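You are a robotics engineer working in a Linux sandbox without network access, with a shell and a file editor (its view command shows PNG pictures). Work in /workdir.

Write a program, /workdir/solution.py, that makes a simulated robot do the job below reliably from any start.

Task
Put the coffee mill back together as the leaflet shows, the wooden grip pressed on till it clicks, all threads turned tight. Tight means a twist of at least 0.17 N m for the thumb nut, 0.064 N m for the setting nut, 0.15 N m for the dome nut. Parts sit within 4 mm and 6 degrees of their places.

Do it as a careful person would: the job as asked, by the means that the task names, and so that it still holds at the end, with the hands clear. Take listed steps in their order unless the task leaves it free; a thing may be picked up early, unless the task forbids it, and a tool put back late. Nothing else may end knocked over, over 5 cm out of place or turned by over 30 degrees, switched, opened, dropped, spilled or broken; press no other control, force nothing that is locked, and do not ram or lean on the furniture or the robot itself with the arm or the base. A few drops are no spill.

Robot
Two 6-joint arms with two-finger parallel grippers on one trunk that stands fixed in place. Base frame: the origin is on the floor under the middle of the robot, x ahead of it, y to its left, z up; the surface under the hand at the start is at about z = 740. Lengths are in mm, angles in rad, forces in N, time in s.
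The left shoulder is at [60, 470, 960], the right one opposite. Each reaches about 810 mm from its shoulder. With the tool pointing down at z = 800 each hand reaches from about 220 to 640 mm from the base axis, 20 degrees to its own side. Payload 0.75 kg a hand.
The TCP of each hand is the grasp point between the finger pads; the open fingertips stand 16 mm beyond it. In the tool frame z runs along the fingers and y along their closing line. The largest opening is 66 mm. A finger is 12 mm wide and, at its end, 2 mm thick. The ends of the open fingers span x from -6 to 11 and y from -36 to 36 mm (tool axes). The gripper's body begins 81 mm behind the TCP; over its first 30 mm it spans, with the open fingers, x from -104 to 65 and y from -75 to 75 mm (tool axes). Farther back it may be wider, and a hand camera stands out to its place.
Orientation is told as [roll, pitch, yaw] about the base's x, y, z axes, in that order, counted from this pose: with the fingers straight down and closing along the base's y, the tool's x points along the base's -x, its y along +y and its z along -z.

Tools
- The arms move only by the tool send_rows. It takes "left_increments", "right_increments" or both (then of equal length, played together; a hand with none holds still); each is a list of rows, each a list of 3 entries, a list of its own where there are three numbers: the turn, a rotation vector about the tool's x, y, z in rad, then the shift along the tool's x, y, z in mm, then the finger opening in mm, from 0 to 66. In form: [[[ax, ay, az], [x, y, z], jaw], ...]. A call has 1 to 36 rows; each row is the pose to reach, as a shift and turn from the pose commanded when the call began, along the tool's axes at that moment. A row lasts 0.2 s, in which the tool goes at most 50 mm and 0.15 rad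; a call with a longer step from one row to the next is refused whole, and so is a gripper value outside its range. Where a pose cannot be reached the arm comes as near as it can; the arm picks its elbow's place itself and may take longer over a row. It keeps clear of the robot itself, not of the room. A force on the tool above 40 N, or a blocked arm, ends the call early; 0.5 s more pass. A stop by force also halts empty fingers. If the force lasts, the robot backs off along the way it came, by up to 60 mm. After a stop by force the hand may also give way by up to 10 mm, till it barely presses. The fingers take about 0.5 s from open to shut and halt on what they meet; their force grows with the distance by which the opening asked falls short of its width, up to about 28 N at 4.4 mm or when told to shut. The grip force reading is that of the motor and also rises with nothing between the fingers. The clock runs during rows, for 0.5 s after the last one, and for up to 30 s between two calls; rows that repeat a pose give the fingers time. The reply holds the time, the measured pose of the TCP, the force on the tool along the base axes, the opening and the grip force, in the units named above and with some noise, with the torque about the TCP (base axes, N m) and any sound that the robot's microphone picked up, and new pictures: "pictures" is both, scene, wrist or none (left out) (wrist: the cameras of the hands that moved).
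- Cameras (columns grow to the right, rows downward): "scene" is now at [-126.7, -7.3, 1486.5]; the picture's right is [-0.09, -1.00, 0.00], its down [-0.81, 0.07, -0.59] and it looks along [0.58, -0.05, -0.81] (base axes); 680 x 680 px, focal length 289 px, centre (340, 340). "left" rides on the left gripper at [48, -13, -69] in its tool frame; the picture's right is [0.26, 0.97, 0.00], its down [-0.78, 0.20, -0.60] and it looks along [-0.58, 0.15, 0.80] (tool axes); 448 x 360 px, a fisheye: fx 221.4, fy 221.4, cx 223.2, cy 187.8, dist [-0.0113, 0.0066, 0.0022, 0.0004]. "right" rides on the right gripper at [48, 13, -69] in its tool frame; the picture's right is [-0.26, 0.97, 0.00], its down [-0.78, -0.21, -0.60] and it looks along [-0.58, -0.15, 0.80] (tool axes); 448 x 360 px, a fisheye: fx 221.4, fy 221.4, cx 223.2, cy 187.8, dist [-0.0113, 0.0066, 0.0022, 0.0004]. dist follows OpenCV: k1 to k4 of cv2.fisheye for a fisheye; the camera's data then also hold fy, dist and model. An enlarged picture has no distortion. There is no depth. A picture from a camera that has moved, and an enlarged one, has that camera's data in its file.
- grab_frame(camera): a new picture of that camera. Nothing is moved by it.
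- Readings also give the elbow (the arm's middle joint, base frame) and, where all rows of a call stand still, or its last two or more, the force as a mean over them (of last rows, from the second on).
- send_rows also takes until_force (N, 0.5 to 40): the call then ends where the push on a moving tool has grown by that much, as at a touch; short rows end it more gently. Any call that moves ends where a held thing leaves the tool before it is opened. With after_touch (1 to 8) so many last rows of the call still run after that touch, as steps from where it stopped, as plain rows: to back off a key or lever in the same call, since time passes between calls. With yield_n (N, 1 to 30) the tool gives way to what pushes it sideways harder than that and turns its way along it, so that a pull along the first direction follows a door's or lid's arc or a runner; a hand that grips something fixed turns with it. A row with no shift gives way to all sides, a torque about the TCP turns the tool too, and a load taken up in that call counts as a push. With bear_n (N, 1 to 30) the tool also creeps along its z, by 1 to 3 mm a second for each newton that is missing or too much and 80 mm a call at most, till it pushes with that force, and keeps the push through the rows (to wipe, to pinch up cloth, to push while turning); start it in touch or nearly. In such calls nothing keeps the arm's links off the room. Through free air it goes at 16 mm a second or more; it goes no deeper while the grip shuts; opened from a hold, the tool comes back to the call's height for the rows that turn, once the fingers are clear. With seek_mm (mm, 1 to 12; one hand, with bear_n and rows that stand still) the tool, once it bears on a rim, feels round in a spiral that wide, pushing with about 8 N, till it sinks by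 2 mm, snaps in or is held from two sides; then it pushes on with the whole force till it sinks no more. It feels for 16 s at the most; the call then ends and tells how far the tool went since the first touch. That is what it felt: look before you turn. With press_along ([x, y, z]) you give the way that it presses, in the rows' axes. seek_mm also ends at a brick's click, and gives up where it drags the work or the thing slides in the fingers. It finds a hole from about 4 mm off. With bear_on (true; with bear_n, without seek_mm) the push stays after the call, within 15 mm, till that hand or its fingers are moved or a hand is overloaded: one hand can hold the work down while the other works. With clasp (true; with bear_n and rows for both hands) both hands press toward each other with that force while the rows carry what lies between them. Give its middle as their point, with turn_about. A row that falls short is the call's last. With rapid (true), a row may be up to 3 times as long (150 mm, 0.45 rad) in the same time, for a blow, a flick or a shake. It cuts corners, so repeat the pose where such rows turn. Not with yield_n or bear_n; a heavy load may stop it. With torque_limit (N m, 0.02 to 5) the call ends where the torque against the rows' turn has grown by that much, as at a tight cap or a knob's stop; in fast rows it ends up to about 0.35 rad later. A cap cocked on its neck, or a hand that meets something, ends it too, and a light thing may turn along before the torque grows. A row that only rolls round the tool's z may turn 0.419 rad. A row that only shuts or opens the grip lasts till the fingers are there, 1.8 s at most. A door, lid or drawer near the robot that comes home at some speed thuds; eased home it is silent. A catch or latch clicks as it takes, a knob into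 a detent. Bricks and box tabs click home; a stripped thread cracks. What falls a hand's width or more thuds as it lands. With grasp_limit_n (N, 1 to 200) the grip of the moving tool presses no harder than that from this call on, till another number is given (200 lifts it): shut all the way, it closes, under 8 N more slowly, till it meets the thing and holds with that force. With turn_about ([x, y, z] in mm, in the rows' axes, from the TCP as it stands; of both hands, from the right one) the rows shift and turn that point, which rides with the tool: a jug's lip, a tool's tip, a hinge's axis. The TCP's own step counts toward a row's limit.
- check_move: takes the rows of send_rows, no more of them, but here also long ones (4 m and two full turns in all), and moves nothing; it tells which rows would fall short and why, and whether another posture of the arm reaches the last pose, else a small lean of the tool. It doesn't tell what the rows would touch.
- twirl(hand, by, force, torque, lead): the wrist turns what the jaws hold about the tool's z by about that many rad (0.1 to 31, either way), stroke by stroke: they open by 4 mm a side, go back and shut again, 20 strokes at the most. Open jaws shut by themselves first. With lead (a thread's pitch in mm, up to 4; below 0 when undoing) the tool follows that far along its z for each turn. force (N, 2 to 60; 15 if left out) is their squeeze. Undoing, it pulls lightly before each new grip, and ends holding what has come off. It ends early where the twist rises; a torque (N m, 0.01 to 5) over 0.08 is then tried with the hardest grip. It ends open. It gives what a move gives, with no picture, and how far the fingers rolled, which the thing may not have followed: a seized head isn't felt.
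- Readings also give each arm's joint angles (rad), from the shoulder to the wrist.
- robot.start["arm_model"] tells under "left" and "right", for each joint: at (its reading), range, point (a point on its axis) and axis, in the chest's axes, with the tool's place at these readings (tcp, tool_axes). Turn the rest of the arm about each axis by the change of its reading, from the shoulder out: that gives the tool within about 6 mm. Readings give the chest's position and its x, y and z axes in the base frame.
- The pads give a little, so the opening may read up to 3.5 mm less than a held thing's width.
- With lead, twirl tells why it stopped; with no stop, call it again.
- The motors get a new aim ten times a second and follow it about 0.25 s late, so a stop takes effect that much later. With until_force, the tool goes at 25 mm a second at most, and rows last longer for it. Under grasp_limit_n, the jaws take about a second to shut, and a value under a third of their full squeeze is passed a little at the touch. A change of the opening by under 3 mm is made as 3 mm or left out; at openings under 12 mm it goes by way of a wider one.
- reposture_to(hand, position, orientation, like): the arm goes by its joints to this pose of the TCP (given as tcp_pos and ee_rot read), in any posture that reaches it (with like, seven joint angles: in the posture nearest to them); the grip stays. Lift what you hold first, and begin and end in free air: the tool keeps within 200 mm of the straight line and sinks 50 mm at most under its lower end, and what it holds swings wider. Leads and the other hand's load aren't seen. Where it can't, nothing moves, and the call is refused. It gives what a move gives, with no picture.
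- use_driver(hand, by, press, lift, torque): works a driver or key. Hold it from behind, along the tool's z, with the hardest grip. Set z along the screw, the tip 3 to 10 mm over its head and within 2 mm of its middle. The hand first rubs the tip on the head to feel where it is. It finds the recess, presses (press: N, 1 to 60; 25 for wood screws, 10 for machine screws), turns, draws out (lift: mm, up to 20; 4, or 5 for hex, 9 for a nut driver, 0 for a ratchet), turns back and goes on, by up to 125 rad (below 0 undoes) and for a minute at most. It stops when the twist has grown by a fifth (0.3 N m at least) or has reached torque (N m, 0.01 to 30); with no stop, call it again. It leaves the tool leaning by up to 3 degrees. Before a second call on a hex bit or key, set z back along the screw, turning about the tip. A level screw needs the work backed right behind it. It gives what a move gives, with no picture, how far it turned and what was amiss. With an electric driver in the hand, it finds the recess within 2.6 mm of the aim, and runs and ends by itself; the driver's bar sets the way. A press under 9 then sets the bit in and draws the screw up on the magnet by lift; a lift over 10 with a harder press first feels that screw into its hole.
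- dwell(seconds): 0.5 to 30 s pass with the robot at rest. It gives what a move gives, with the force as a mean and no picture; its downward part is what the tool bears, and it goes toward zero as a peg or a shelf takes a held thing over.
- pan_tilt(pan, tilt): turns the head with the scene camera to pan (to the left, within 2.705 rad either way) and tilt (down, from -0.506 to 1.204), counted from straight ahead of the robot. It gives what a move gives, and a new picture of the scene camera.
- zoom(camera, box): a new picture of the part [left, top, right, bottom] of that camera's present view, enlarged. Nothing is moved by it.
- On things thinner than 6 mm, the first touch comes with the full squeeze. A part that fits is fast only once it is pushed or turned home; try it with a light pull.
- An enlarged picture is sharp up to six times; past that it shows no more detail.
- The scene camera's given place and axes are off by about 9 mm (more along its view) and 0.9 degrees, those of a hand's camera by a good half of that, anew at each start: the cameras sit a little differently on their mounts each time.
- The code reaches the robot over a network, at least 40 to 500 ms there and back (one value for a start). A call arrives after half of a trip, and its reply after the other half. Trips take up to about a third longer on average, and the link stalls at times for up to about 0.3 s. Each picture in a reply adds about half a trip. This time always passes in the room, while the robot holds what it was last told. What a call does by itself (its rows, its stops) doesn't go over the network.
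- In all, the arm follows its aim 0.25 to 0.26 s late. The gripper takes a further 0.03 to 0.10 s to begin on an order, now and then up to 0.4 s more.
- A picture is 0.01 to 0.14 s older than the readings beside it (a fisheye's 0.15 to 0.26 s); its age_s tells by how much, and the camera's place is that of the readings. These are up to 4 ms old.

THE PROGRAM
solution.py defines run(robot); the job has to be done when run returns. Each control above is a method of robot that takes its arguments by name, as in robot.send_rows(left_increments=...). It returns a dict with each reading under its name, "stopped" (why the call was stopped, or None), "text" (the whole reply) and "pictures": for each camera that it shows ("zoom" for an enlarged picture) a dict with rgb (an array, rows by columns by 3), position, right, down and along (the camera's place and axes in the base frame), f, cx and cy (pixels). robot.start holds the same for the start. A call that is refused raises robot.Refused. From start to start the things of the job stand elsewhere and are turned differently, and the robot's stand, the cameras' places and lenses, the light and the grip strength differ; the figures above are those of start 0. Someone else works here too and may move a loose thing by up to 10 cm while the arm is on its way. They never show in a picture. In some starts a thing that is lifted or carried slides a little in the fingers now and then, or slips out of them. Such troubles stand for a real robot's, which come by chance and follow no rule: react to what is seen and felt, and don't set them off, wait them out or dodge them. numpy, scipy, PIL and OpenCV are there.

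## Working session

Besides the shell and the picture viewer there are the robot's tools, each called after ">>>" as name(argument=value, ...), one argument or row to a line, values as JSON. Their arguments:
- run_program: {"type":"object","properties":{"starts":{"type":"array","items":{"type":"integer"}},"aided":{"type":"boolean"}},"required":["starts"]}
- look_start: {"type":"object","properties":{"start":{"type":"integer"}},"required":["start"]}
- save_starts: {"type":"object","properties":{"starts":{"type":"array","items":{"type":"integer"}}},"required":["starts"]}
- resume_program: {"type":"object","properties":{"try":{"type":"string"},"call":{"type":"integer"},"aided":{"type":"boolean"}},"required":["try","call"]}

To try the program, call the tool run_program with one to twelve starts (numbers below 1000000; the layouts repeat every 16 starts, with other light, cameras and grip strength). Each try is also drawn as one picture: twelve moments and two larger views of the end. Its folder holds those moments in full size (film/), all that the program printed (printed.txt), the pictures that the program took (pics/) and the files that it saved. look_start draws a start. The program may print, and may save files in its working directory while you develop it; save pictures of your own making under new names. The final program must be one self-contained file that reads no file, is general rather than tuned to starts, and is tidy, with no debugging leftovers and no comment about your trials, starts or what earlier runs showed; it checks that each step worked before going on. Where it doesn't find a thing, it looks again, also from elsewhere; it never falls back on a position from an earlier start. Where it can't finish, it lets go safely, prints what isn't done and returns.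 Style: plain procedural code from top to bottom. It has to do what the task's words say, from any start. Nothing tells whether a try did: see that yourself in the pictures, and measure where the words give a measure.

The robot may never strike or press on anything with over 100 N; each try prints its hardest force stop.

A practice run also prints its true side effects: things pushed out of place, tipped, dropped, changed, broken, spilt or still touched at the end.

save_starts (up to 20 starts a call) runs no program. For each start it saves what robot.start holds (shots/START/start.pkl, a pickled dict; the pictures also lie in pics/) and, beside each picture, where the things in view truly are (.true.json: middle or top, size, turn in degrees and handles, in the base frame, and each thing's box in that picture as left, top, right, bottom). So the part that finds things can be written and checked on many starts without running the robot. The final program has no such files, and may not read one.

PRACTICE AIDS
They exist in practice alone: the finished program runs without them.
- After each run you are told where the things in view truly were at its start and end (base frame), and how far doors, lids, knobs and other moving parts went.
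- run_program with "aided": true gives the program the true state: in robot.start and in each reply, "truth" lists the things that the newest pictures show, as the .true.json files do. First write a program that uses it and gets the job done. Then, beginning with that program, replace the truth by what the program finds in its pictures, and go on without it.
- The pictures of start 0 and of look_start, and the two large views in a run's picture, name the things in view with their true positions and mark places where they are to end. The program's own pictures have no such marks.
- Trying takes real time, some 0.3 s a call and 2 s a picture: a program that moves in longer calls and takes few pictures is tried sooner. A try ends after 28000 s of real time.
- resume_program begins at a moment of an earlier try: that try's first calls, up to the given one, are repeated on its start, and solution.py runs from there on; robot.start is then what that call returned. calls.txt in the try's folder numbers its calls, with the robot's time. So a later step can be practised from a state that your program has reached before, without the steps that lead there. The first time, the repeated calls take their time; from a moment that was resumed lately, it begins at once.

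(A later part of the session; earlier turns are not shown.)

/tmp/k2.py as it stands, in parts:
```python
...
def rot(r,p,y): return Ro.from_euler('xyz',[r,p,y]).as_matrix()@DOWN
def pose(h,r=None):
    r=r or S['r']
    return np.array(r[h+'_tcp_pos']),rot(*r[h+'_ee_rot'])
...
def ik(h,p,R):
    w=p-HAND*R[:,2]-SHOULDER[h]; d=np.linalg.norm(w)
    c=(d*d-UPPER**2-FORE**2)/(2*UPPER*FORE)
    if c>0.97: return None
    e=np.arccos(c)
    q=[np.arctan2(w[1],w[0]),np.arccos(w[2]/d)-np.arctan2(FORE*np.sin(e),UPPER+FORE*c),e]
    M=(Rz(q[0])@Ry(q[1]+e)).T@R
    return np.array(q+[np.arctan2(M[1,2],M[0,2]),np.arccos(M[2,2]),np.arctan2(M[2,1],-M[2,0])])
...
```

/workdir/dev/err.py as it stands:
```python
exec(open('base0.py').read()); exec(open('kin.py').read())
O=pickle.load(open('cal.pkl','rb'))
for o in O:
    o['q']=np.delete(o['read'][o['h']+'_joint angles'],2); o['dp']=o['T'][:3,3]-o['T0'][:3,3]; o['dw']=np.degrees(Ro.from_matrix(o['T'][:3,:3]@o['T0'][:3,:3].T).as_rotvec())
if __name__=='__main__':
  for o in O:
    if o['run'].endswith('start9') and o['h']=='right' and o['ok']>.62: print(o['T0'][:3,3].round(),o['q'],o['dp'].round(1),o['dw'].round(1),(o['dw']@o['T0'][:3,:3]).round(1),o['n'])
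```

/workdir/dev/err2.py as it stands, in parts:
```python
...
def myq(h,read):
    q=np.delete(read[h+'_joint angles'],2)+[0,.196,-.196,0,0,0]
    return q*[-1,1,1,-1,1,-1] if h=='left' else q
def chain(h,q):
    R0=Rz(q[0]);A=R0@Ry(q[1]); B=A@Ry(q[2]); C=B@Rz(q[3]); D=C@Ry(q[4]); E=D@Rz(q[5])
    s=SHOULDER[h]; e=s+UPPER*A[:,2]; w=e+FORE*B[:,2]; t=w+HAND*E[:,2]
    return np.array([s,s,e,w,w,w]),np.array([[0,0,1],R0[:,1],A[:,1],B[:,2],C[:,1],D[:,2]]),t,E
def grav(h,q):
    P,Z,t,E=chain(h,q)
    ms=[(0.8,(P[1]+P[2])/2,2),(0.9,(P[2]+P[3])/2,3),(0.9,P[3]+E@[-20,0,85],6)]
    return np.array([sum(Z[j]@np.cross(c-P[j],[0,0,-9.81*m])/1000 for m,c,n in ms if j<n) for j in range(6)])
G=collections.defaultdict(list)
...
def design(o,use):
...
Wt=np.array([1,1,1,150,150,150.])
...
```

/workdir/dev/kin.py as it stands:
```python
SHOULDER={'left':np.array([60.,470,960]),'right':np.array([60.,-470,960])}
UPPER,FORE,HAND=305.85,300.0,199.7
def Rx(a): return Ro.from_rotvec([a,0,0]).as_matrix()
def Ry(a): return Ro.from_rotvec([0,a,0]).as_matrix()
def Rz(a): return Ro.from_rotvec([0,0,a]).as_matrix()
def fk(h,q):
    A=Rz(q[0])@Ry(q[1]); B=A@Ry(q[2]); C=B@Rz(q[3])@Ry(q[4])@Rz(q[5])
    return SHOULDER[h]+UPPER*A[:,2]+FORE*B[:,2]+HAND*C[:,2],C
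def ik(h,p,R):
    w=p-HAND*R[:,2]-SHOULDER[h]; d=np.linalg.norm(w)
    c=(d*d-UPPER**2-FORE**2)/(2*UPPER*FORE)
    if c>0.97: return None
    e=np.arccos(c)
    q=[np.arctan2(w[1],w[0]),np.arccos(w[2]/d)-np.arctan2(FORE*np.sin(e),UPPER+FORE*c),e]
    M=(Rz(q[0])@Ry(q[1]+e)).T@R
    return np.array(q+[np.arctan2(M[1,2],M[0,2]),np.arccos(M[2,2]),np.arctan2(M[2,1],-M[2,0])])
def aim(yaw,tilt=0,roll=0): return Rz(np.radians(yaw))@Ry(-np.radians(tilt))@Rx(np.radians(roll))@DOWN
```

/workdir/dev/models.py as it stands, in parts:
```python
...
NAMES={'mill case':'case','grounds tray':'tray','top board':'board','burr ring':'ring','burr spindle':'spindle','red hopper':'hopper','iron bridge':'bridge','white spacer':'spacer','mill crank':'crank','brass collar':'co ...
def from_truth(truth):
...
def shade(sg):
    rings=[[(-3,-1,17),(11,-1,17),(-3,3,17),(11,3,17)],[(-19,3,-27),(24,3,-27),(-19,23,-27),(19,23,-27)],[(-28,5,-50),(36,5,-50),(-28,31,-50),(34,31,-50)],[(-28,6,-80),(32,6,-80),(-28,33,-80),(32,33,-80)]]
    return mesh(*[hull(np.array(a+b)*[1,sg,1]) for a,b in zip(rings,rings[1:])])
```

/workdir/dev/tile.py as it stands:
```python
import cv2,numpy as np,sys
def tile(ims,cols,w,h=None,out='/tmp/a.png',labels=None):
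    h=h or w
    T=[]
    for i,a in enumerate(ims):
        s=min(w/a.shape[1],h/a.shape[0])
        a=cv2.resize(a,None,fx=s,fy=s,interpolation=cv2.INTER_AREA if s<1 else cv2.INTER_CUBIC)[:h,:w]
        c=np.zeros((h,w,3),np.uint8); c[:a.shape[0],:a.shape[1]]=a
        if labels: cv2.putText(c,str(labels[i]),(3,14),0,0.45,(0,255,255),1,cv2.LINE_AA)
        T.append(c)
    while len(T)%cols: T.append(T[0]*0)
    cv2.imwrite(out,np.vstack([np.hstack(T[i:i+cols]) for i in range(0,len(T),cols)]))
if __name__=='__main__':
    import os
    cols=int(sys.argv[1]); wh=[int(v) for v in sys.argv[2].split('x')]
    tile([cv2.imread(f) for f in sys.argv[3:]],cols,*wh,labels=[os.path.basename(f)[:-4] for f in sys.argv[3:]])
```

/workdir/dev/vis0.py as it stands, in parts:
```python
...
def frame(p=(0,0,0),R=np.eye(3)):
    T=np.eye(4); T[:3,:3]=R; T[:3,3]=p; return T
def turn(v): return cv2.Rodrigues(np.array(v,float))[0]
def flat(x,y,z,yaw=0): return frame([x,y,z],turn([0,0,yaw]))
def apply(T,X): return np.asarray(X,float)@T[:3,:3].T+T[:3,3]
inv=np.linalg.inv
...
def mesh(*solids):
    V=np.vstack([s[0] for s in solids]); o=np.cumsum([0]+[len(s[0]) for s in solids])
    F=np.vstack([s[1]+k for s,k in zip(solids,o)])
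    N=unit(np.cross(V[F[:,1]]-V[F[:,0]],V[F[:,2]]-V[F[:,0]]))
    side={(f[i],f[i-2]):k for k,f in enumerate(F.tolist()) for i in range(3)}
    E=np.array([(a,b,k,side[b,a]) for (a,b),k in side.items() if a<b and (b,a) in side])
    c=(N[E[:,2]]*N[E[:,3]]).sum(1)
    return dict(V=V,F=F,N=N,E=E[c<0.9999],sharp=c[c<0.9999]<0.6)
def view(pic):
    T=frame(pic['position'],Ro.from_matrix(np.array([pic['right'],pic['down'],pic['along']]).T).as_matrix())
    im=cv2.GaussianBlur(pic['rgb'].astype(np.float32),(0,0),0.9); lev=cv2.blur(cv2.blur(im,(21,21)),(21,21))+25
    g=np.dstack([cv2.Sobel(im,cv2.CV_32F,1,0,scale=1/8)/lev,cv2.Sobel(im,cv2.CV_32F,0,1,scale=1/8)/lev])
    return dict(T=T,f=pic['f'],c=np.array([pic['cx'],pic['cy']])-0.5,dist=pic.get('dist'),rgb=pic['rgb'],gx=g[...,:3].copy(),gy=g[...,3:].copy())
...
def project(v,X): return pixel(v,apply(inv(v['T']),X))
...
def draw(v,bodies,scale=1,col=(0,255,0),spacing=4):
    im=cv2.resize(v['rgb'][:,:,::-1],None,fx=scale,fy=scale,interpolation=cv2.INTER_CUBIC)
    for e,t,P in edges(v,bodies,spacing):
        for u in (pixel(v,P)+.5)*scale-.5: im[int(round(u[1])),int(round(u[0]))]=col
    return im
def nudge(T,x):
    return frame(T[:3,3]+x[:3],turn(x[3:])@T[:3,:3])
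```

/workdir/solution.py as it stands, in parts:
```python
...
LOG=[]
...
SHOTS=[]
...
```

```bash
cd /workdir/dev && head -c 2500 ../runs/009_start9/printed.txt; python3 - <<'E'
exec(open('base0.py').read()); exec(open('kin.py').read())
S_,L=pickle.load(open('../runs/009_start9/data.pkl','rb'))
for n,k,r in L[1:]:
    q=np.delete(r['right_joint angles'],2)+[0,.196,-.196,0,0,0]
    print(n[:4],np.array(k.get('position',[0,0,0])).round(1),r['right_tcp_pos'],(np.array(r['right_ee_rot'])*1000).round(),(q*1000).round(),(fk('right',q)[0]-r['right_tcp_pos']).round(1))
E
```

```text
1.5
t: 1.5
left_tcp_pos: [340.4, 387.9, 1014.4]
left_ee_rot: [0.007, 0.021, 0.002]
left_force: [4.1, -2.1, 1.4]
left_moment: [-0.05, 0.03, 0.08]
left_width: 66.1
left_grip_force: 0.2
left_joint angles: [0.286, -0.192, 0.0, 1.936, 0.0, 1.421, 0.286]
left_elbow: [61.0, 470.2, 1266.1]
right_tcp_pos: [293.8, -747.4, 1030.8]
right_ee_rot: [0.023, 0.016, -0.003]
right_force: [-1.4, 0.5, -0.1]
right_moment: [-0.05, 0.02, -0.03]
right_width: 66.1
right_grip_force: 0.1
right_joint angles: [-0.873, 0.033, 0.0, 1.63, 0.002, 1.506, -0.871]
right_elbow: [105.0, -522.9, 1258.1]
chest position: [-0.0, -0.1, 959.9]
chest axes: [[1.0, 0.0001, 0.0], [-0.0001, 1.0, 0.0], [0.0, 0.0, 1.0]]
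head pan, tilt: [-0.169, 0.867]
[1.12 0.83 0.86 0.   1.45 0.07]
3.0 [  3.15  -6.99 -24.26   0.35   5.18   4.93] [289.3, -5.3, 919.2] [-0.002, 0.026, 1.049]
same 0.9000000000000004 [  3.07  -8.3  -21.96   0.35   4.18   4.85]
same 0.7999999999999998 [  2.9   -8.98 -20.41   0.34   3.32   4.68]
same 0.7999999999999998 [  2.98  -8.48 -20.63   0.34   3.03   4.76]
1 0.9000000000000004 [ 2.08 -7.55 -1.85  3.77  5.15  4.4 ] [0.3, 0.6, 0.8]
1 0.9000000000000004 [ 1.55 -8.84  1.09  3.59  0.51  6.91] [1.4, 0.3, 1.2]
1 0.7999999999999989 [ 1.28 -6.03 -2.84  3.85  5.64  9.59] [0.2, 1.7, 0.7]
-1 0.9000000000000004 [ -0.02 -39.78 -12.01  -2.72 -11.18  -5.76] [0.9, 0.0, -1.8]
-1 0.7999999999999989 [ -0.95 -36.43 -18.07  -2.31  -1.49  -7.75] [0.5, -0.7, -2.5]
-1 0.8999999999999986 [ -0.35 -36.57 -18.58  -2.31  -2.85  -5.14] [0.9, -0.1, -1.8]
-1mrad 0.8 [ -0.22   0.13 -11.65  -0.64   4.55  -2.11]
-1mrad 0.9 [ 0.14 -1.1  -9.97 -2.08 -0.83 -3.56]
-1mrad 0.8 [-0.65 -5.08 -9.19 -2.74 -6.6  -4.25]
-1mrad 0.8 [-0.65 -5.22 -9.62 -2.74 -6.03 -4.25]
-1mrad 0.8 [ -0.27  -6.12 -14.21  -5.16  -6.38  -3.54]
-1mrad 0.8 [ -1.09  -7.43 -14.34  -5.51  -9.93  -3.3 ]
-1mrad 0.8 [ -1.06  -9.63 -13.14  -9.67 -10.65  -2.71]
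-1mrad 0.9 [ -1.39  -8.48 -15.8   -9.45  -5.17  -5.11]
rows [ -3.33 -13.82 -13.21 -10.25 -13.4   -6.88]
rows [ -4.33 -14.79 -12.49 -10.3  -13.17  -9.88]
rows [ -7.01 -13.73 -15.75 -10.47 -12.99 -12.53]
rows [ -7.49 -14.21 -15.92 -10.55 -13.35 -13.99]
rows [ -9.78 -15.22 -15.47 -10.58 -12.81 -16.29]
rows [-10.16 -15.28 -16.74 -10.71 -13.49 -17.64]
rows [-10.41 -16.96 -16.09 -18.18 -19.08 -18.8 ]
rows [-10.99 -17.46 -19.58 -18.23 -16.1  -19.41]
dwell [-10.99 -19.92 -18.59 -18.44 -18.6  -18.35]
+3mrad 3 0.8 [ 0.01  0.37 -1.34  2.02  0.88  0.71] [0.8, 3.3, -0.1] [-0.06, -0.05, -0.05]
+3mrad 6 0.8 [-0.21  0.29 -1.55 repo [290.  -0. 930.] [289.3, -5.3, 919.2] [  -2.   26. 1049.] [1112.  837.  888.    0. 1445.   63.] [ 0.1 -0.4 -0.1]
repo [290.  -0. 930.] [289.4, -5.0, 919.2] [  -2.   26. 1049.] [1112.  838.  886.    0. 1445.   63.] [ 0.2 -0.3 -0. ]
repo [290.  -0. 930.] [289.4, -4.8, 919.3] [  -2.   26. 1049.] [1114.  838.  884.    0. 1445.   63.] [-0.6  0.4  0.5]
repo [290.  -0. 930.] [289.4, -4.9, 919.5] [  -2.   26. 1049.] [1114.  838.  884.    0. 1445.   63.] [-0.6  0.5  0.3]
repo [332.2   1.9 973.4] [328.7, -2.1, 947.7] [ -45.  -89. 1052.] [1066.  817.  830.  -47. 1407.   23.] [ 0.4 -0.1  0.1]
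repo [290.  -0. 930.] [291.8, -0.5, 925.5] [  -4.    4. 1050.] [1114.  837.  867.   -3. 1443.   63.] [-0.4 -0.  -0.2]
repo [332.2   1.9 973.4] [328.8, -1.6, 948.0] [ -42.  -89. 1047.] [1066.  819.  827.  -45. 1408.   26.] [ 0.1  0.  -0.4]
repo [290.  -0. 930.] [291.4, -0.6, 925.7] [  -4.    7. 1053.] [1114.  838.  862.   -2. 1450.   61.] [-0.3 -0.1  0.6]
repo [332.2   1.9 973.4] [328.9, -2.2, 947.8] [ -48.  -94. 1054.] [1066.  810.  842.  -49. 1396.   21.] [ 0.3 -0.5  0.2]
repo [290.  -0. 930.] [291.4, -0.4, 926.0] [  -4.    3. 1056.] [1114.  837.  867.   -3. 1443.   58.] [-0.  -0.1 -0.7]
repo [247.3  -8.1 891.4] [248.5, -8.6, 887.8] [  28.  159. 1046.] [1164.  887.  914.   47. 1496.  112.] [ 0.1 -0.  -0.1]
repo [290.  -0. 930.] [286.5, -5.9, 905.9] [  -2.   63. 1041.] [1115.  870.  876.    3. 1459.   73.] [ 0.3 -0.  -0.3]
repo [247.3  -8.1 891.4] [248.1, -8.6, 887.4] [  26.  162. 1045.] [1166.  889.  912.   45. 1499.  113.] [-0.2 -0.  -0.1]
repo [290.  -0. 930.] [286.4, -5.2, 905.8] [  -2.   56. 1040.] [1117.  866.  881.    2. 1452.   75.] [-0.2 -0.1  0.4]
repo [247.3  -8.1 891.4] [248.0, -8.1, 887.5] [  28.  157. 1050.] [1166.  887.  914.   45. 1494.  110.] [0.2 0.  0.1]
repo [290.  -0. 930.] [286.5, -5.7, 905.6] [  -2.   58. 1042.] [1117.  864.  884.    2. 1450.   73.] [-0.4  0.2  0.8]
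repo [290.9   0.1 930.8] [287.6, -4.0, 908.9] [  -2.   51. 1044.] [1117.  864.  874.    2. 1454.   72.] [-0.7  0.   0.3]
repo [291.7   0.2 931.6] [288.0, -3.4, 909.0] [  -3.   46. 1046.] [1117.  864.  874.    0. 1450.   72.] [-0.4 -0.   0.2]
repo [292.6   0.3 932.5] [289.0, -2.6, 910.8] [  -3.   37. 1046.] [1115.  861.  874.   -2. 1445.   72.] [ 0.4 -0.4 -0.1]
repo [293.4   0.4 933.3] [289.0, -2.6, 911.0] [  -3.   37. 1046.] [1115.  861.  874.   -2. 1445.   70.] [ 0.4 -0.4 -0.3]
repo [294.3   0.5 934.1] [289.8, -1.6, 912.8] [  -5.   31. 1046.] [1115.  861.  869.   -2. 1445.   70.] [ 0.1 -0.3 -0.6]
repo [295.1   0.6 935. ] [290.6, -1.1, 913.5] [  -5.   26. 1045.] [1115.  859.  869.   -3. 1442.   68.] [-0.2 -0.3 -0.3]
repo [296.    0.7 935.8] [291.3, -1.5, 914.3] [  -9.   24. 1045.] [1115.  857.  869.   -7. 1442.   68.] [-0.1 -0.1 -0.1]
repo [296.8   0.7 936.6] [291.2, -2.0, 914.5] [  -9.   28. 1047.] [1115.  857.  869.   -7. 1445.   68.] [-0.3 -0.2 -0.2]
send [0 0 0] [292.8, -1.4, 916.5] [  -9.   17. 1047.] [1112.  852.  869.   -7. 1438.   65.] [ 0.2 -0.   0.3]
send [0 0 0] [293.2, -1.8, 916.8] [  -9.   17. 1049.] [1112.  852.  869.   -7. 1440.   63.] [-0.4  0.   0. ]
send [0 0 0] [294.8, -1.8, 917.2] [  -9.   15. 1049.] [1108.  852.  867.   -7. 1438.   59.] [ 0.3 -0.1  0.2]
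send [0 0 0] [295.1, -1.8, 917.5] [  -9.   14. 1050.] [1108.  852.  867.   -9. 1438.   58.] [ 0.4 -0.3 -0.1]
send [0 0 0] [296.1, -2.5, 917.9] [  -9.   14. 1050.] [1107.  852.  865.   -9. 1440.   56.] [-0.1  0.3  0.1]
send [0 0 0] [296.5, -2.2, 918.3] [  -9.   12. 1051.] [1107.  850.  865.   -9. 1438.   56.] [-0.3  0.4  0.8]
send [0 0 0] [298.4, -2.0, 919.0] [ -16.    5. 1053.] [1105.  850.  865.  -16. 1433.   56.] [ 0.4 -0.   0.1]
send [0 0 0] [298.8, -1.9, 920.3] [ -16.    4. 1053.] [1105.  847.  865.  -16. 1433.   56.] [0.1 0.  0.4]
dwel [0 0 0] [299.0, -1.6, 921.3] [ -16.    0. 1052.] [1105.  847.  863.  -17. 1433.   54.] [ 0.2  0.  -0.1]
repo [301.1   1.1 940.8] [298.7, -1.3, 921.5] [ -14.    0. 1051.] [1105.  845.  863.  -14. 1433.   54.] [0.  0.1 0.8]
repo [298.5   0.9 938.3] [298.6, -1.7, 921.6] [ -14.    2. 1051.] [1105.  845.  863.  -14. 1435.   54.] [-0.   0.1  0.7]
repo [296.    0.7 935.8] [297.3, -2.0, 921.7] [  -9.    5. 1051.] [1105.  845.  863.   -9. 1438.   54.] [0.1 0.3 0.6]
repo [293.4   0.4 933.3] [296.1, -3.2, 921.7] [  -7.   14. 1049.] [1105.  845.  865.   -7. 1447.   56.] [-0.1 -0.3  0. ]
repo [290.9   0.1 930.8] [293.5, -2.2, 921.3] [  -5.   16. 1049.] [1110.  845.  865.   -3. 1447.   59.] [-0.5  0.2  0.4]
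repo [288.3  -0.2 928.4] [291.5, -3.0, 920.6] [  -5.   23. 1049.] [1112.  845.  869.   -3. 1452.   63.] [-0.3 -0.3 -0.1]
repo [285.7  -0.5 925.9] [288.5, -3.6, 918.6] [  -4.   30. 1047.] [1115.  845.  874.   -2. 1454.   68.] [ 0.4 -0.4  0.5]
repo [283.2  -0.9 923.5] [286.3, -3.6, 917.3] [   5.   36. 1045.] [1115.  849.  874.    7. 1457.   70.] [ 0.7 -0.3 -0.2]
repo [280.6  -1.3 921.1] [284.0, -3.3, 916.0] [   5.   40. 1043.] [1121.  849.  877.    9. 1456.   73.] [-0.4  0.5  0.2]
repo [278.   -1.7 918.7] [281.2, -3.7, 913.6] [   5.   47. 1042.] [1124.  849.  884.    9. 1454.   80.] [0.4 0.3 0.6]
repo [275.5  -2.1 916.3] [278.1, -4.8, 910.2] [   9.   63. 1042.] [1127.  854.  888.   16. 1463.   82.] [-0.5 -0.   0.4]
repo [272.9  -2.5 914. ] [275.9, -5.1, 908.0] [   9.   68. 1042.] [1131.  856.  895.   16. 1461.   86.] [-0.8 -0.2 -0.5]
repo [270.3  -3.  911.6] [272.5, -5.9, 906.4] [  16.   82. 1038.] [1133.  857.  897.   24. 1468.   89.] [-0.5 -0.1  0.2]
```

```bash
cd /workdir/dev && cat > handfit.py <<'E'
exec(open('err2.py').read().split("if __name__=='__main__':\n for use")[0])
from ba import *
from tile import tile
OFF={}
for k,L in G.items():
    A=np.vstack([design(o,'')*Wt[:,None] for o in L]); b=np.concatenate([np.r_[o['dp'],np.radians(o['dw'])]*Wt for o in L])
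    OFF[k]=np.linalg.solve(A.T@A+np.eye(6)*200,A.T@b)
print({h:OFF['start9',h].round(4).tolist() for h in('left','right')})
S_,L=pickle.load(open(f'../runs/008_start9/data.pkl','rb'))
B,rig=pickle.load(open('world.pkl','rb'))['008_start9']
BODY=[box(-22,22,-75,75,-108,-78),box(32,65,-28,5,-98,-62),box(-120,-60,-24,24,-150,-88),box(-30,25,-30,30,-200,-108)]
ims=[]
for x in [x for x in S_ if x['tag']=='hand'][:8]:
    T=frame(*fk('left',myq('left',x['read'])+OFF['start9','left'])); w=x['read']['left_width']/2
    v=view(x['pic']); v['T']=rig['T']; v['rgb']=(255*(v['rgb']/255.)**0.55).astype('uint8')
    ims.append(draw(v,[dict(mesh=mesh(b),T=T) for b in BODY]+[dict(mesh=shade(k),T=T@flat(0,k*w,0)) for k in(1,-1)],1,spacing=2)[60:640,90:590])
tile(ims,4,500,580)
E
python3 handfit.py
```

```text
{'left': [0.0016, 0.005, -0.0105, -0.0032, 0.0154, 0.0436], 'right': [-0.0189, -0.0094, 0.0078, 0.0562, -0.0066, 0.0252]}
```

View /tmp/a.png

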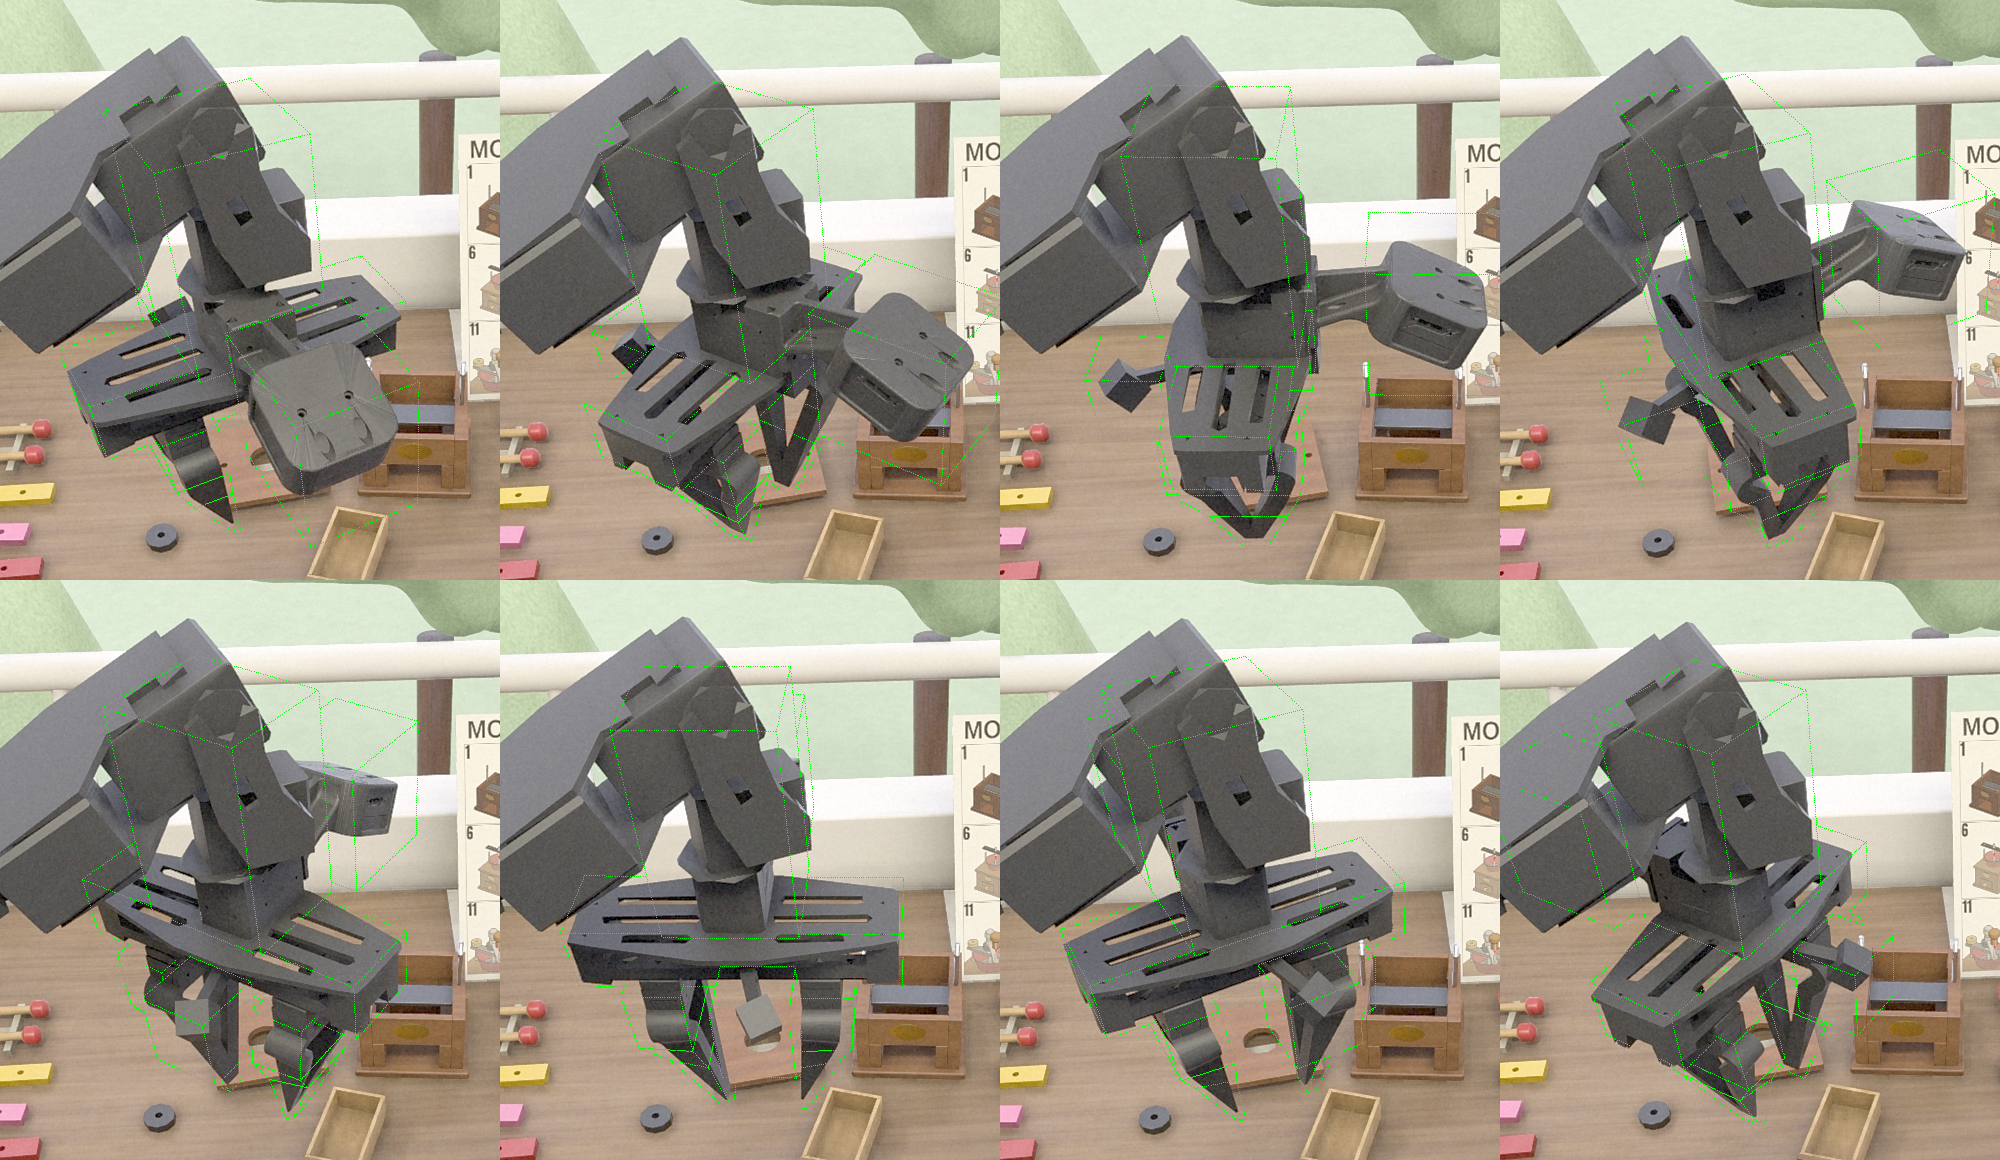

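```bash
cd /workdir/dev && python3 - <<'E'
exec(open('err2.py').read().split("if __name__=='__main__':\n for use")[0])
S_,L=pickle.load(open('../runs/009_start9/data.pkl','rb'))
for n,k,r in L[1:]:
    if n!='reposture_to': continue
    q=ik('right',*pose('right',r)); qc=ik('right',np.array(k['position']),rot(*k['orientation']))
    P,Z,t,E=chain('right',q); J=np.hstack([np.cross(Z,t-P)/1000,Z])
    print(((qc-q)*1000).round(), (J@np.r_[r['right_force'],r['right_moment']]).round(2), r['right_force'])
print(grav('right',q))
E
```

```text
[  3.  -7. -24.   0.   5.   5.] [-0.01  0.75  2.27 -0.09  1.68 -0.06] [-3.5, -7.4, -0.7]
[  3.  -8. -22.   0.   4.   5.] [-0.03  0.61  1.98 -0.06  1.5  -0.09] [-3.0, -6.6, -0.5]
[  3.  -9. -20.   0.   3.   5.] [-0.29  0.49  2.08 -0.14  1.62 -0.06] [-3.0, -7.6, -0.3]
[  3.  -8. -21.   0.   3.   5.] [ 0.03  0.71  1.87 -0.02  1.34 -0.03] [-2.9, -5.9, -0.8]
[ -1. -37. -17.  -3.  -8.  -4.] [0.01 1.01 0.65 0.12 0.11 0.06] [-0.2, -0.1, -1.8]
[ 2. -8. -2.  4.  5.  4.] [ 0.09 -0.49 -0.45 -0.07 -0.18 -0.09] [0.3, 0.6, 0.8]
[ -0. -39. -12.  -6. -11.  -8.] [-0.36  1.11  0.67 -0.01  0.08  0.06] [0.5, -0.3, -2.0]
[ 2. -9.  1.  4.  1.  7.] [-0.55 -0.66 -0.57 -0.3  -0.18 -0.04] [1.4, 0.3, 1.2]
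[ -2. -32. -25.  -0.   0.  -3.] [-0.63  1.3   1.13 -0.12  0.41  0.07] [0.1, -1.9, -2.3]
[ 1. -6. -3.  4.  6. 10.] [ 0.38 -0.47 -0.65  0.06 -0.38 -0.08] [0.2, 1.7, 0.7]
[ 1. -7.  0.  3.  2.  5.] [-0.08 -1.09 -0.74 -0.1  -0.11 -0.05] [0.5, 0.5, 2.0]
[ -0. -40. -12.  -3. -11.  -6.] [-0.49  0.96  0.46 -0.09 -0.05  0.07] [0.9, 0.0, -1.8]
[  0. -10.   3.   5.  -1.   3.] [ 0.43 -0.95 -0.53  0.04  0.   -0.09] [-0.6, 0.3, 1.8]
[ -1. -36. -18.  -2.  -1.  -8.] [-0.49  1.34  0.84 -0.08  0.08  0.1 ] [0.5, -0.7, -2.5]
[-0. -7. -1.  4.  5.  8.] [ 0.14 -0.96 -0.73 -0.02 -0.17 -0.05] [0.2, 0.9, 1.7]
[ -0. -37. -19.  -2.  -3.  -5.] [-0.5   0.96  0.48 -0.11 -0.04  0.06] [0.9, -0.1, -1.8]
[ -1. -38.  -8.  -3.  -8.  -4.] [0.52 0.79 0.87 0.25 0.32 0.02] [-1.9, -1.5, -1.5]
[ -2. -37. -11.  -2.  -4.  -4.] [ 0.62  0.96  0.22  0.3  -0.31  0.02] [-0.5, 1.8, -2.0]
[ -3. -34. -12.  -3.   1.  -4.] [ 0.47  0.62 -0.84  0.23 -1.04  0.04] [1.5, 5.3, -1.6]
[ -4. -35. -13.  -4.  -1.  -5.] [ 0.09  0.96  0.1   0.07 -0.43  0.04] [0.6, 1.8, -2.1]
[ -5. -35.  -9.  -2.  -1.  -7.] [ 0.36  0.27 -0.88  0.21 -0.89  0.06] [1.4, 4.7, -0.8]
[ -5. -35. -10.  -3.   1.  -8.] [ 0.35  0.52 -0.66  0.21 -0.84  0.08] [1.2, 4.3, -1.3]
[ -6. -34. -12.   0.   1.  -9.] [ 0.04  0.54 -0.95  0.06 -1.13  0.04] [2.4, 5.2, -1.5]
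[ -7. -36. -11.  -1.  -6.  -8.] [0.33 1.14 0.8  0.19 0.11 0.09] [-1.1, -0.4, -2.2]
[ -2. -30. -12.   1.   2.  -1.] [ 0.36 -0.04 -0.74  0.09 -0.63  0.05] [0.8, 3.3, -0.1]
[  1. -27.  -8.   4.   3.   3.] [-0.4  -0.6  -1.38 -0.22 -0.91 -0.  ] [2.9, 4.0, 0.9]
[  4. -23.  -8.   2.   4.   6.] [-0.24 -0.74 -1.49 -0.14 -0.96 -0.03] [2.7, 4.2, 1.1]
[  7. -20.  -3.   2.  -3.   8.] [-0.17 -0.06 -0.19 -0.12 -0.16 -0.02] [0.6, 0.4, 0.0]
[  5. -18.  -0.   3.  -1.   7.] [-0.04 -0.55 -0.54 -0.08 -0.23 -0.05] [0.6, 0.8, 0.9]
[  6. -15.  -1.   6.  -2.   7.] [-0.35 -0.53 -0.28 -0.16 -0.02  0.  ] [0.5, -0.5, 0.9]
[  5. -11.  -6.   7.   1.   4.] [-0.07 -0.58 -0.39 -0.07 -0.05 -0.02] [0.3, 0.2, 1.1]
[ 8. -9. -5.  0.  3.  6.] [-0.41 -0.63 -0.05 -0.22  0.27 -0.07] [0.2, -1.7, 1.3]
[ 7. -7. -5.  3.  5.  3.] [ 0.21 -0.55 -0.52  0.01 -0.14 -0.06] [0.2, 1.1, 1.1]
[ 5. -5. -8.  5.  9.  1.] [ 0.05 -0.82 -0.58 -0.08 -0.07 -0.08] [0.3, 0.5, 1.6]
[ 6. -8. -7.  3.  4.  2.] [-0.22 -0.82 -0.31 -0.15  0.13 -0.07] [0.2, -0.9, 1.6]
[  5.  -6. -10.   5.   9.   2.] [-0.41 -0.84 -0.99 -0.2  -0.41 -0.08] [1.9, 1.8, 1.5]
[ 7. -6. -8. -1.  3.  0.] [ 0.16 -0.37  0.17  0.05  0.31 -0.01] [-1.0, -1.5, 0.8]
[ 0.    9.02  4.02 -0.    0.12  0.  ]
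```

```bash
mkdir -p /workdir/src && cd /workdir/src && cat > x_arm.py <<'E'
import pickle
np.set_printoptions(precision=1,suppress=True,linewidth=200)
DOWN=np.diag([-1.,1,-1])
SHOULDER={'left':np.array([60.,470,960]),'right':np.array([60.,-470,960])}
UPPER,FORE,HAND=305.85,300.0,199.7
S={};LOG=[];SHOTS=[];LAG=[]
ARM={h:dict(cmd=None,way=np.zeros(6),bias=np.zeros(6),jaw=66.,off=np.zeros(6)) for h in SHOULDER}
BAND=np.array([5,13,6,3,3,6])*1e-3; SAG=np.array([0,2.45,2.2,40,15,40])*1e-3
def Rx(a): return turn([a,0,0])
def Ry(a): return turn([0,a,0])
def Rz(a): return turn([0,0,a])
def rotvec(R): return Ro.from_matrix(R[:3,:3]).as_rotvec()
def chain(h,q):
    R0=Rz(q[0]);A=R0@Ry(q[1]); B=A@Ry(q[2]); C=B@Rz(q[3]); D=C@Ry(q[4]); E=D@Rz(q[5])
    s=SHOULDER[h]; e=s+UPPER*A[:,2]; w=e+FORE*B[:,2]
    return np.array([s,s,e,w,w,w]),np.array([[0,0,1],R0[:,1],A[:,1],B[:,2],C[:,1],D[:,2]]),frame(w+HAND*E[:,2],E)
def fk(h,q): return chain(h,q)[2]
def grav(h,q):
    P,Z,T=chain(h,q)
    ms=[(0.8,(P[1]+P[2])/2,2),(0.9,(P[2]+P[3])/2,3),(0.9,apply(T,[-12,0,-115]),6)]
    return np.array([sum(Z[j]@np.cross(c-P[j],[0,0,-9.81e-3*m]) for m,c,n in ms if j<n) for j in range(6)])
def ik(h,T,lim=1):
    w=T[:3,3]-HAND*T[:3,2]-SHOULDER[h]; d=np.linalg.norm(w)
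    c=(d*d-UPPER**2-FORE**2)/(2*UPPER*FORE)
    if c>lim: return None
    e=np.arccos(c)
    q=[np.arctan2(w[1],w[0]),np.arccos(w[2]/d)-np.arctan2(FORE*np.sin(e),UPPER+FORE*c),e]
    M=(Rz(q[0])@Ry(q[1]+e)).T@T[:3,:3]
    return np.array(q+[np.arctan2(M[1,2],M[0,2]),np.arccos(M[2,2]),np.arctan2(M[2,1],-M[2,0])])
def aim(p,yaw,tilt=0,roll=0): return frame(p,Rz(np.radians(yaw))@Ry(-np.radians(tilt))@Rx(np.radians(roll))@DOWN)
def up(T,z): return frame([0,0,z])@T
def call(name,**k):
    r=getattr(S['robot'],name)(**k)
    if 'left_tcp_pos' in r: S['r']=r
    LOG.append((name,k,{a:b for a,b in r.items() if a!='pictures'}))
    return r
def joints(h): return ik(h,frame(S['r'][h+'_tcp_pos'],Ro.from_euler('xyz',S['r'][h+'_ee_rot']).as_matrix()@DOWN))
def tool(h): return fk(h,joints(h)+ARM[h]['off'])
def lag(h,q): return ARM[h]['way']*BAND-SAG*grav(h,q)+ARM[h]['bias']
def sync(h):
    a=ARM[h]; a['bias']*=0; a['way']*=0; a['goal']=joints(h); q=a['cmd']=a['goal']+lag(h,a['goal']); T=fk(h,q)
    call('reposture_to',hand=h,position=list(T[:3,3]),orientation=list(Ro.from_matrix(T[:3,:3]@DOWN).as_euler('xyz')),like=S['r'][h+'_joint angles'])
def adopt(h):
    a=ARM[h]; a['cmd']=a['goal']=joints(h); a['way']*=0
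def play(h,Q,jaw=None,**k):
    a=ARM[h]; a['jaw']=a['jaw'] if jaw is None else jaw; q0=joints(h)
    for i in range(0,len(Q),36):
        C=inv(fk(h,a['cmd'])); rows=[]
        for q in Q[i:i+36]:
            a['way']=np.clip(a['way']+(q-a['goal'])/.002,-1,1); a['goal']=q; a['cmd']=q+lag(h,q)
            D=C@fk(h,a['cmd']); rows.append([list(rotvec(D)),list(D[:3,3]),float(a['jaw'])])
        r=call('send_rows',**{h+'_increments':rows},**k)
        if r['stopped']: print('STOP',r['stopped']); adopt(h); return r
    LAG.append((h,q0,joints(h),a['cmd'],a['way']))
    return r
def move(h,T,speed=30,straight=True,jaw=None,**k):
    a=ARM[h]; A=fk(h,a['goal']+a['off']); q0,q1=a['goal'],ik(h,T)-a['off']
    n=int(np.ceil(1.6*max(np.linalg.norm(T[:3,3]-A[:3,3])/speed,np.abs(q1-q0)[:3].sum()/.12,(np.linalg.norm(rotvec(inv(A)@T))+.3*np.abs(q1-q0)[3:].max())/min(.12,speed/200),.1)))
    s=(1-np.cos(np.pi*np.arange(1,n+1)/n))/2
    Q=[ik(h,nudge(A,t*np.r_[T[:3,3]-A[:3,3],rotvec(T@inv(A))]))-a['off'] if straight else q0+t*(q1-q0) for t in s]
    return play(h,Q,jaw,**k)
def trim(h,tol=.7,n=6,at=(0,0,0),ztol=1.5):
    a=ARM[h]
    for i in range(n+1):
        q=joints(h); d=apply(fk(h,q),at)-apply(fk(h,a['goal']),at)
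        if i==n or (np.hypot(*d[:2])<tol and abs(d[2])<ztol): return i,d
        a['bias']+=.6*(a['goal']-q); play(h,[a['goal']])
def jaws(h,w,**k): 
    r=play(h,[ARM[h]['goal']]*2,w,**k); return r[h+'_width']
def truth(*names):
    r=call('grab_frame',camera='scene'); S['truth']=r['truth']
    for t in r['truth']:
        if NAMES.get(t['name']) in names: print('  T',t['name'],t['centre'],'yaw',(t['yaw']+270)%360-180,'tilt',t.get('tilt'),t['foot_top_z'])
    B={}
    for b in from_truth(r['truth']): B[b['kind']+('2' if b['kind'] in B else '')]=b['T']
    return B
def shot(cam,tag='',box=None):
    r=call('grab_frame',camera=cam) if box is None else call('zoom',camera=cam,box=box)
    p=r['pictures'][cam if box is None else 'zoom']
    SHOTS.append(dict(cam=cam,tag=tag,pic=p,box=box,read={a:b for a,b in S['r'].items() if a!='pictures'},truth=r.get('truth')))
    return p
def see(tag,P,s=45):
    if 'sv' not in S: S['sv']=view(call('grab_frame',camera='scene')['pictures']['scene'])
    u=project(S['sv'],P); shot('scene',tag,[u[0]-s,u[1]-s,u[0]+s,u[1]+s])
def save(): pickle.dump((SHOTS,LOG,LAG),open('data.pkl','wb'))
def st(h,tag=''):
    a=ARM[h]; r=S['r']; print(tag,tool(h)[:3,3],'err',fk(h,joints(h))[:3,3]-fk(h,a['goal'])[:3,3],'F',r[h+'_force'],'w',r[h+'_width'])
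def begin(robot):
    S['robot']=robot; S['r']=robot.start
    if 'left_tcp_pos' not in S['r']: call('dwell',seconds=.5)
    for h,o in {'left': [0.0016, 0.005, -0.0105, -0.0032, 0.0154, 0.0436], 'right': [-0.0189, -0.0094, 0.0078, 0.0562, -0.0066, 0.0252]}.items():
        ARM[h]['off']=np.array(o); sync(h); ARM[h]['jaw']=66 if S['r'][h+'_grip_force']<5 else 0
def park(h): move(h,aim([300,330 if h=='left' else -330,1000],0),straight=False)
def run(robot):
    begin(robot)
    try: main()
    finally: save()
E
cat > ../mkx.sh <<'E'
#!/bin/bash
cd /workdir; (cat dev/vis0.py; sed 's/^from vis0 import \*//; /^if os.path.exists/,+1d' dev/models.py; cat src/x_arm.py; cat) > solution.py; python3 -m py_compile solution.py
E
chmod +x ../mkx.sh; ../mkx.sh <<'E'
def main():
    park('left'); park('right'); call('pan_tilt',pan=-0.06,tilt=0.87)
    B=truth('case'); h='right'
    G=aim([-52.9,0,66],90,45)
    T=B['case']@G
    move(h,up(T,120),straight=False,jaw=30); move(h,up(T,40)); print(trim(h)); move(h,T,10); print(trim(h)); st(h,'at'); shot(h); see('a',T[:3,3])
    print(jaws(h,0)); st(h,'shut'); truth('case')
    for z in(15,30,50,70,90):
        move(h,frame([-z/4,0,z])@T,6); st(h,z); truth('case')
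    shot(h); see('b',T[:3,3])
    print(trim(h,3,3,ztol=4)); truth('case'); print(ARM[h]['bias']*1000)
    E=flat(280,0,740,np.pi/2)@G
    move(h,frame([-200,0,100])@T,12); st(h); truth('case')
    move(h,up(frame([30,0,0])@E,110),12); st(h); truth('case'); print(joints(h)); shot(h); see('c',E[:3,3])
    move(h,up(E,110),12); move(h,up(E,30),12); st(h); truth('case')
E
```

```text
(no output)
```

>>> run_program(
  starts=[9],
  aided=true,
)

```text
start 9: the program ran to its end; ended at 76 s after 53 calls; force stops 0; side effects: mill case is still touched; mill case does not stay where it was left; picture: runs/010_start9/film.png
truly, at the start (base frame, mm): mill case middle [648.0, -47.0, 812.0], turned -96.0 degrees; grounds tray middle [482.0, 36.0, 757.0], turned -108.0 degrees; top board middle [643.0, 123.0, 754.0], turned -80.0 degrees; burr ring middle [573.0, -170.0, 752.0], turned -111.0 degrees; burr spindle middle [566.0, -247.0, 797.0], turned -126.0 degrees; red hopper middle [679.0, -197.0, 756.0], turned -91.0 degrees; iron bridge middle [411.0, -118.0, 753.0], turned -78.0 degrees; white spacer middle [441.0, 122.0, 746.0], turned -88.0 degrees; mill crank middle [358.0, -128.0, 761.0], turned -78.0 degrees; brass collar middle [517.0, -272.0, 744.0], turned -97.0 degrees; thumb nut middle [371.0, 39.0, 746.0], turned -59.0 degrees; thumb nut middle [438.0, 173.0, 746.0], turned -93.0 degrees; setting nut middle [540.0, 234.0, 745.0], turned -55.0 degrees; dome nut middle [446.0, -229.0, 749.0], turned -98.0 degrees; wooden grip middle [543.0, -333.0, 759.0], turned -68.0 degrees; red wound bobbin middle [390.0, -810.0, 746.0], turned -90.0 degrees
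truly, at the end (base frame, mm): mill case middle [291.0, 7.0, 825.0], turned 0.0 degrees; grounds tray middle [481.0, 36.0, 757.0], turned -108.0 degrees; top board middle [643.0, 123.0, 754.0], turned -80.0 degrees; burr ring middle [573.0, -170.0, 752.0], turned -111.0 degrees; burr spindle middle [566.0, -247.0, 797.0], turned -126.0 degrees; red hopper middle [679.0, -197.0, 756.0], turned -91.0 degrees; iron bridge middle [411.0, -118.0, 753.0], turned -78.0 degrees; white spacer middle [441.0, 122.0, 746.0], turned -88.0 degrees; mill crank middle [358.0, -128.0, 761.0], turned -78.0 degrees; brass collar middle [517.0, -272.0, 744.0], turned -97.0 degrees; thumb nut middle [371.0, 39.0, 746.0], turned -59.0 degrees; thumb nut middle [438.0, 173.0, 746.0], turned -93.0 degrees; setting nut middle [540.0, 234.0, 745.0], turned -55.0 degrees; dome nut middle [446.0, -229.0, 749.0], turned -98.0 degrees; wooden grip middle [543.0, -333.0, 759.0], turned -68.0 degrees; bridge rest middle [385.0, -123.0, 745.0], turned -78.0 degrees
  T mill case [648.0, -47.0, 812.0] yaw -6.0 tilt 0 [740.0, 884.0]
(6, array([-0.7, -0.7, -4.2]))
(6, array([ 6.9, -0.2, 20.9]))
at [602.3 -42.2 826.9] err [ 6.9 -0.2 20.9] F [16.9, 9.3, 23.7] w 30.0
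8.0
shut [601.  -41.8 826.7] err [ 5.6  0.2 20.7] F [5.5, 1.8, 25.3] w 8.0
  T mill case [651.0, -50.0, 812.0] yaw -8.0 tilt 0 [740.0, 884.0]
15 [592.8 -46.1 827.2] err [ 1.  -4.4  6.3] F [13.2, 6.6, 11.6] w 7.6
  T mill case [643.0, -53.0, 812.0] yaw -6.0 tilt 0 [740.0, 884.0]
30 [585.4 -48.8 827.3] err [-2.7 -7.3 -8.5] F [11.7, 4.8, 6.3] w 8.0
  T mill case [636.0, -56.0, 812.0] yaw -7.0 tilt 0 [740.0, 884.0]
50 [572.9 -51.5 827. ] err [-10.3 -10.4 -28.6] F [10.3, 3.9, -0.3] w 8.0
  T mill case [623.0, -59.0, 812.0] yaw -7.0 tilt 0 [740.0, 884.0]
70 [562.5 -53.8 832.7] err [-15.8 -13.  -42.9] F [10.6, 5.0, -4.1] w 8.0
  T mill case [612.0, -61.0, 815.0] yaw -7.0 tilt 3 [740.0, 890.0]
90 [553.1 -53.9 839.5] err [-20.4 -13.3 -56.1] F [9.3, 5.1, -7.5] w 7.6
  T mill case [602.0, -61.0, 819.0] yaw -6.0 tilt 6 [740.0, 898.0]
(3, array([-5.2,  0.4, -0.7]))
  T mill case [619.0, -47.0, 879.0] yaw -6.0 tilt 4 [802.0, 956.0]
[  -0.7   48.7 -131.9  -27.    59.1   36.4]
 [406.  -23.3 919.7] err [10.4 18.4 13.3] F [5.3, 4.8, -7.1] w 7.6
  T mill case [458.0, -27.0, 906.0] yaw -5.0 tilt 7 [827.0, 985.0]
 [316.4 -52.5 921.4] err [6.8 0.5 5.7] F [-7.8, -7.9, -6.2] w 7.6
  T mill case [316.0, 0.0, 905.0] yaw 90.0 tilt 1 [832.0, 979.0]
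[ 0.8  1.1  0.6  0.5  2.  -2.2]
 [291.8 -46.1 840.8] err [12.1  7.2  5. ] F [-0.6, -1.1, -3.1] w 7.6
  T mill case [291.0, 7.0, 826.0] yaw 90.0 tilt 1 [752.0, 899.0]
```

```bash
cd /workdir/dev && cat > sh.py <<'E'
import pickle,sys,glob,numpy as np
from tile import tile
run=sorted(glob.glob('/workdir/runs/*'))[-1] if len(sys.argv)<2 or sys.argv[1]=='-' else glob.glob('/workdir/runs/'+sys.argv[1]+'*')[0]
S=pickle.load(open(run+'/data.pkl','rb'))[0]
if len(sys.argv)>2: S=eval('S['+sys.argv[2]+']') if ':' in sys.argv[2] else [S[int(i)] for i in sys.argv[2].split(',')]
tile([(255*(x['pic']['rgb'][:,:,::-1]/255.)**.7).astype('uint8') for x in S],min(len(S),3 if len(S)<7 else 4),448 if len(S)<7 else 380,labels=[f"{i} {x['tag']}" for i,x in enumerate(S)])
E
python3 sh.py
```

```text
(no output)
```

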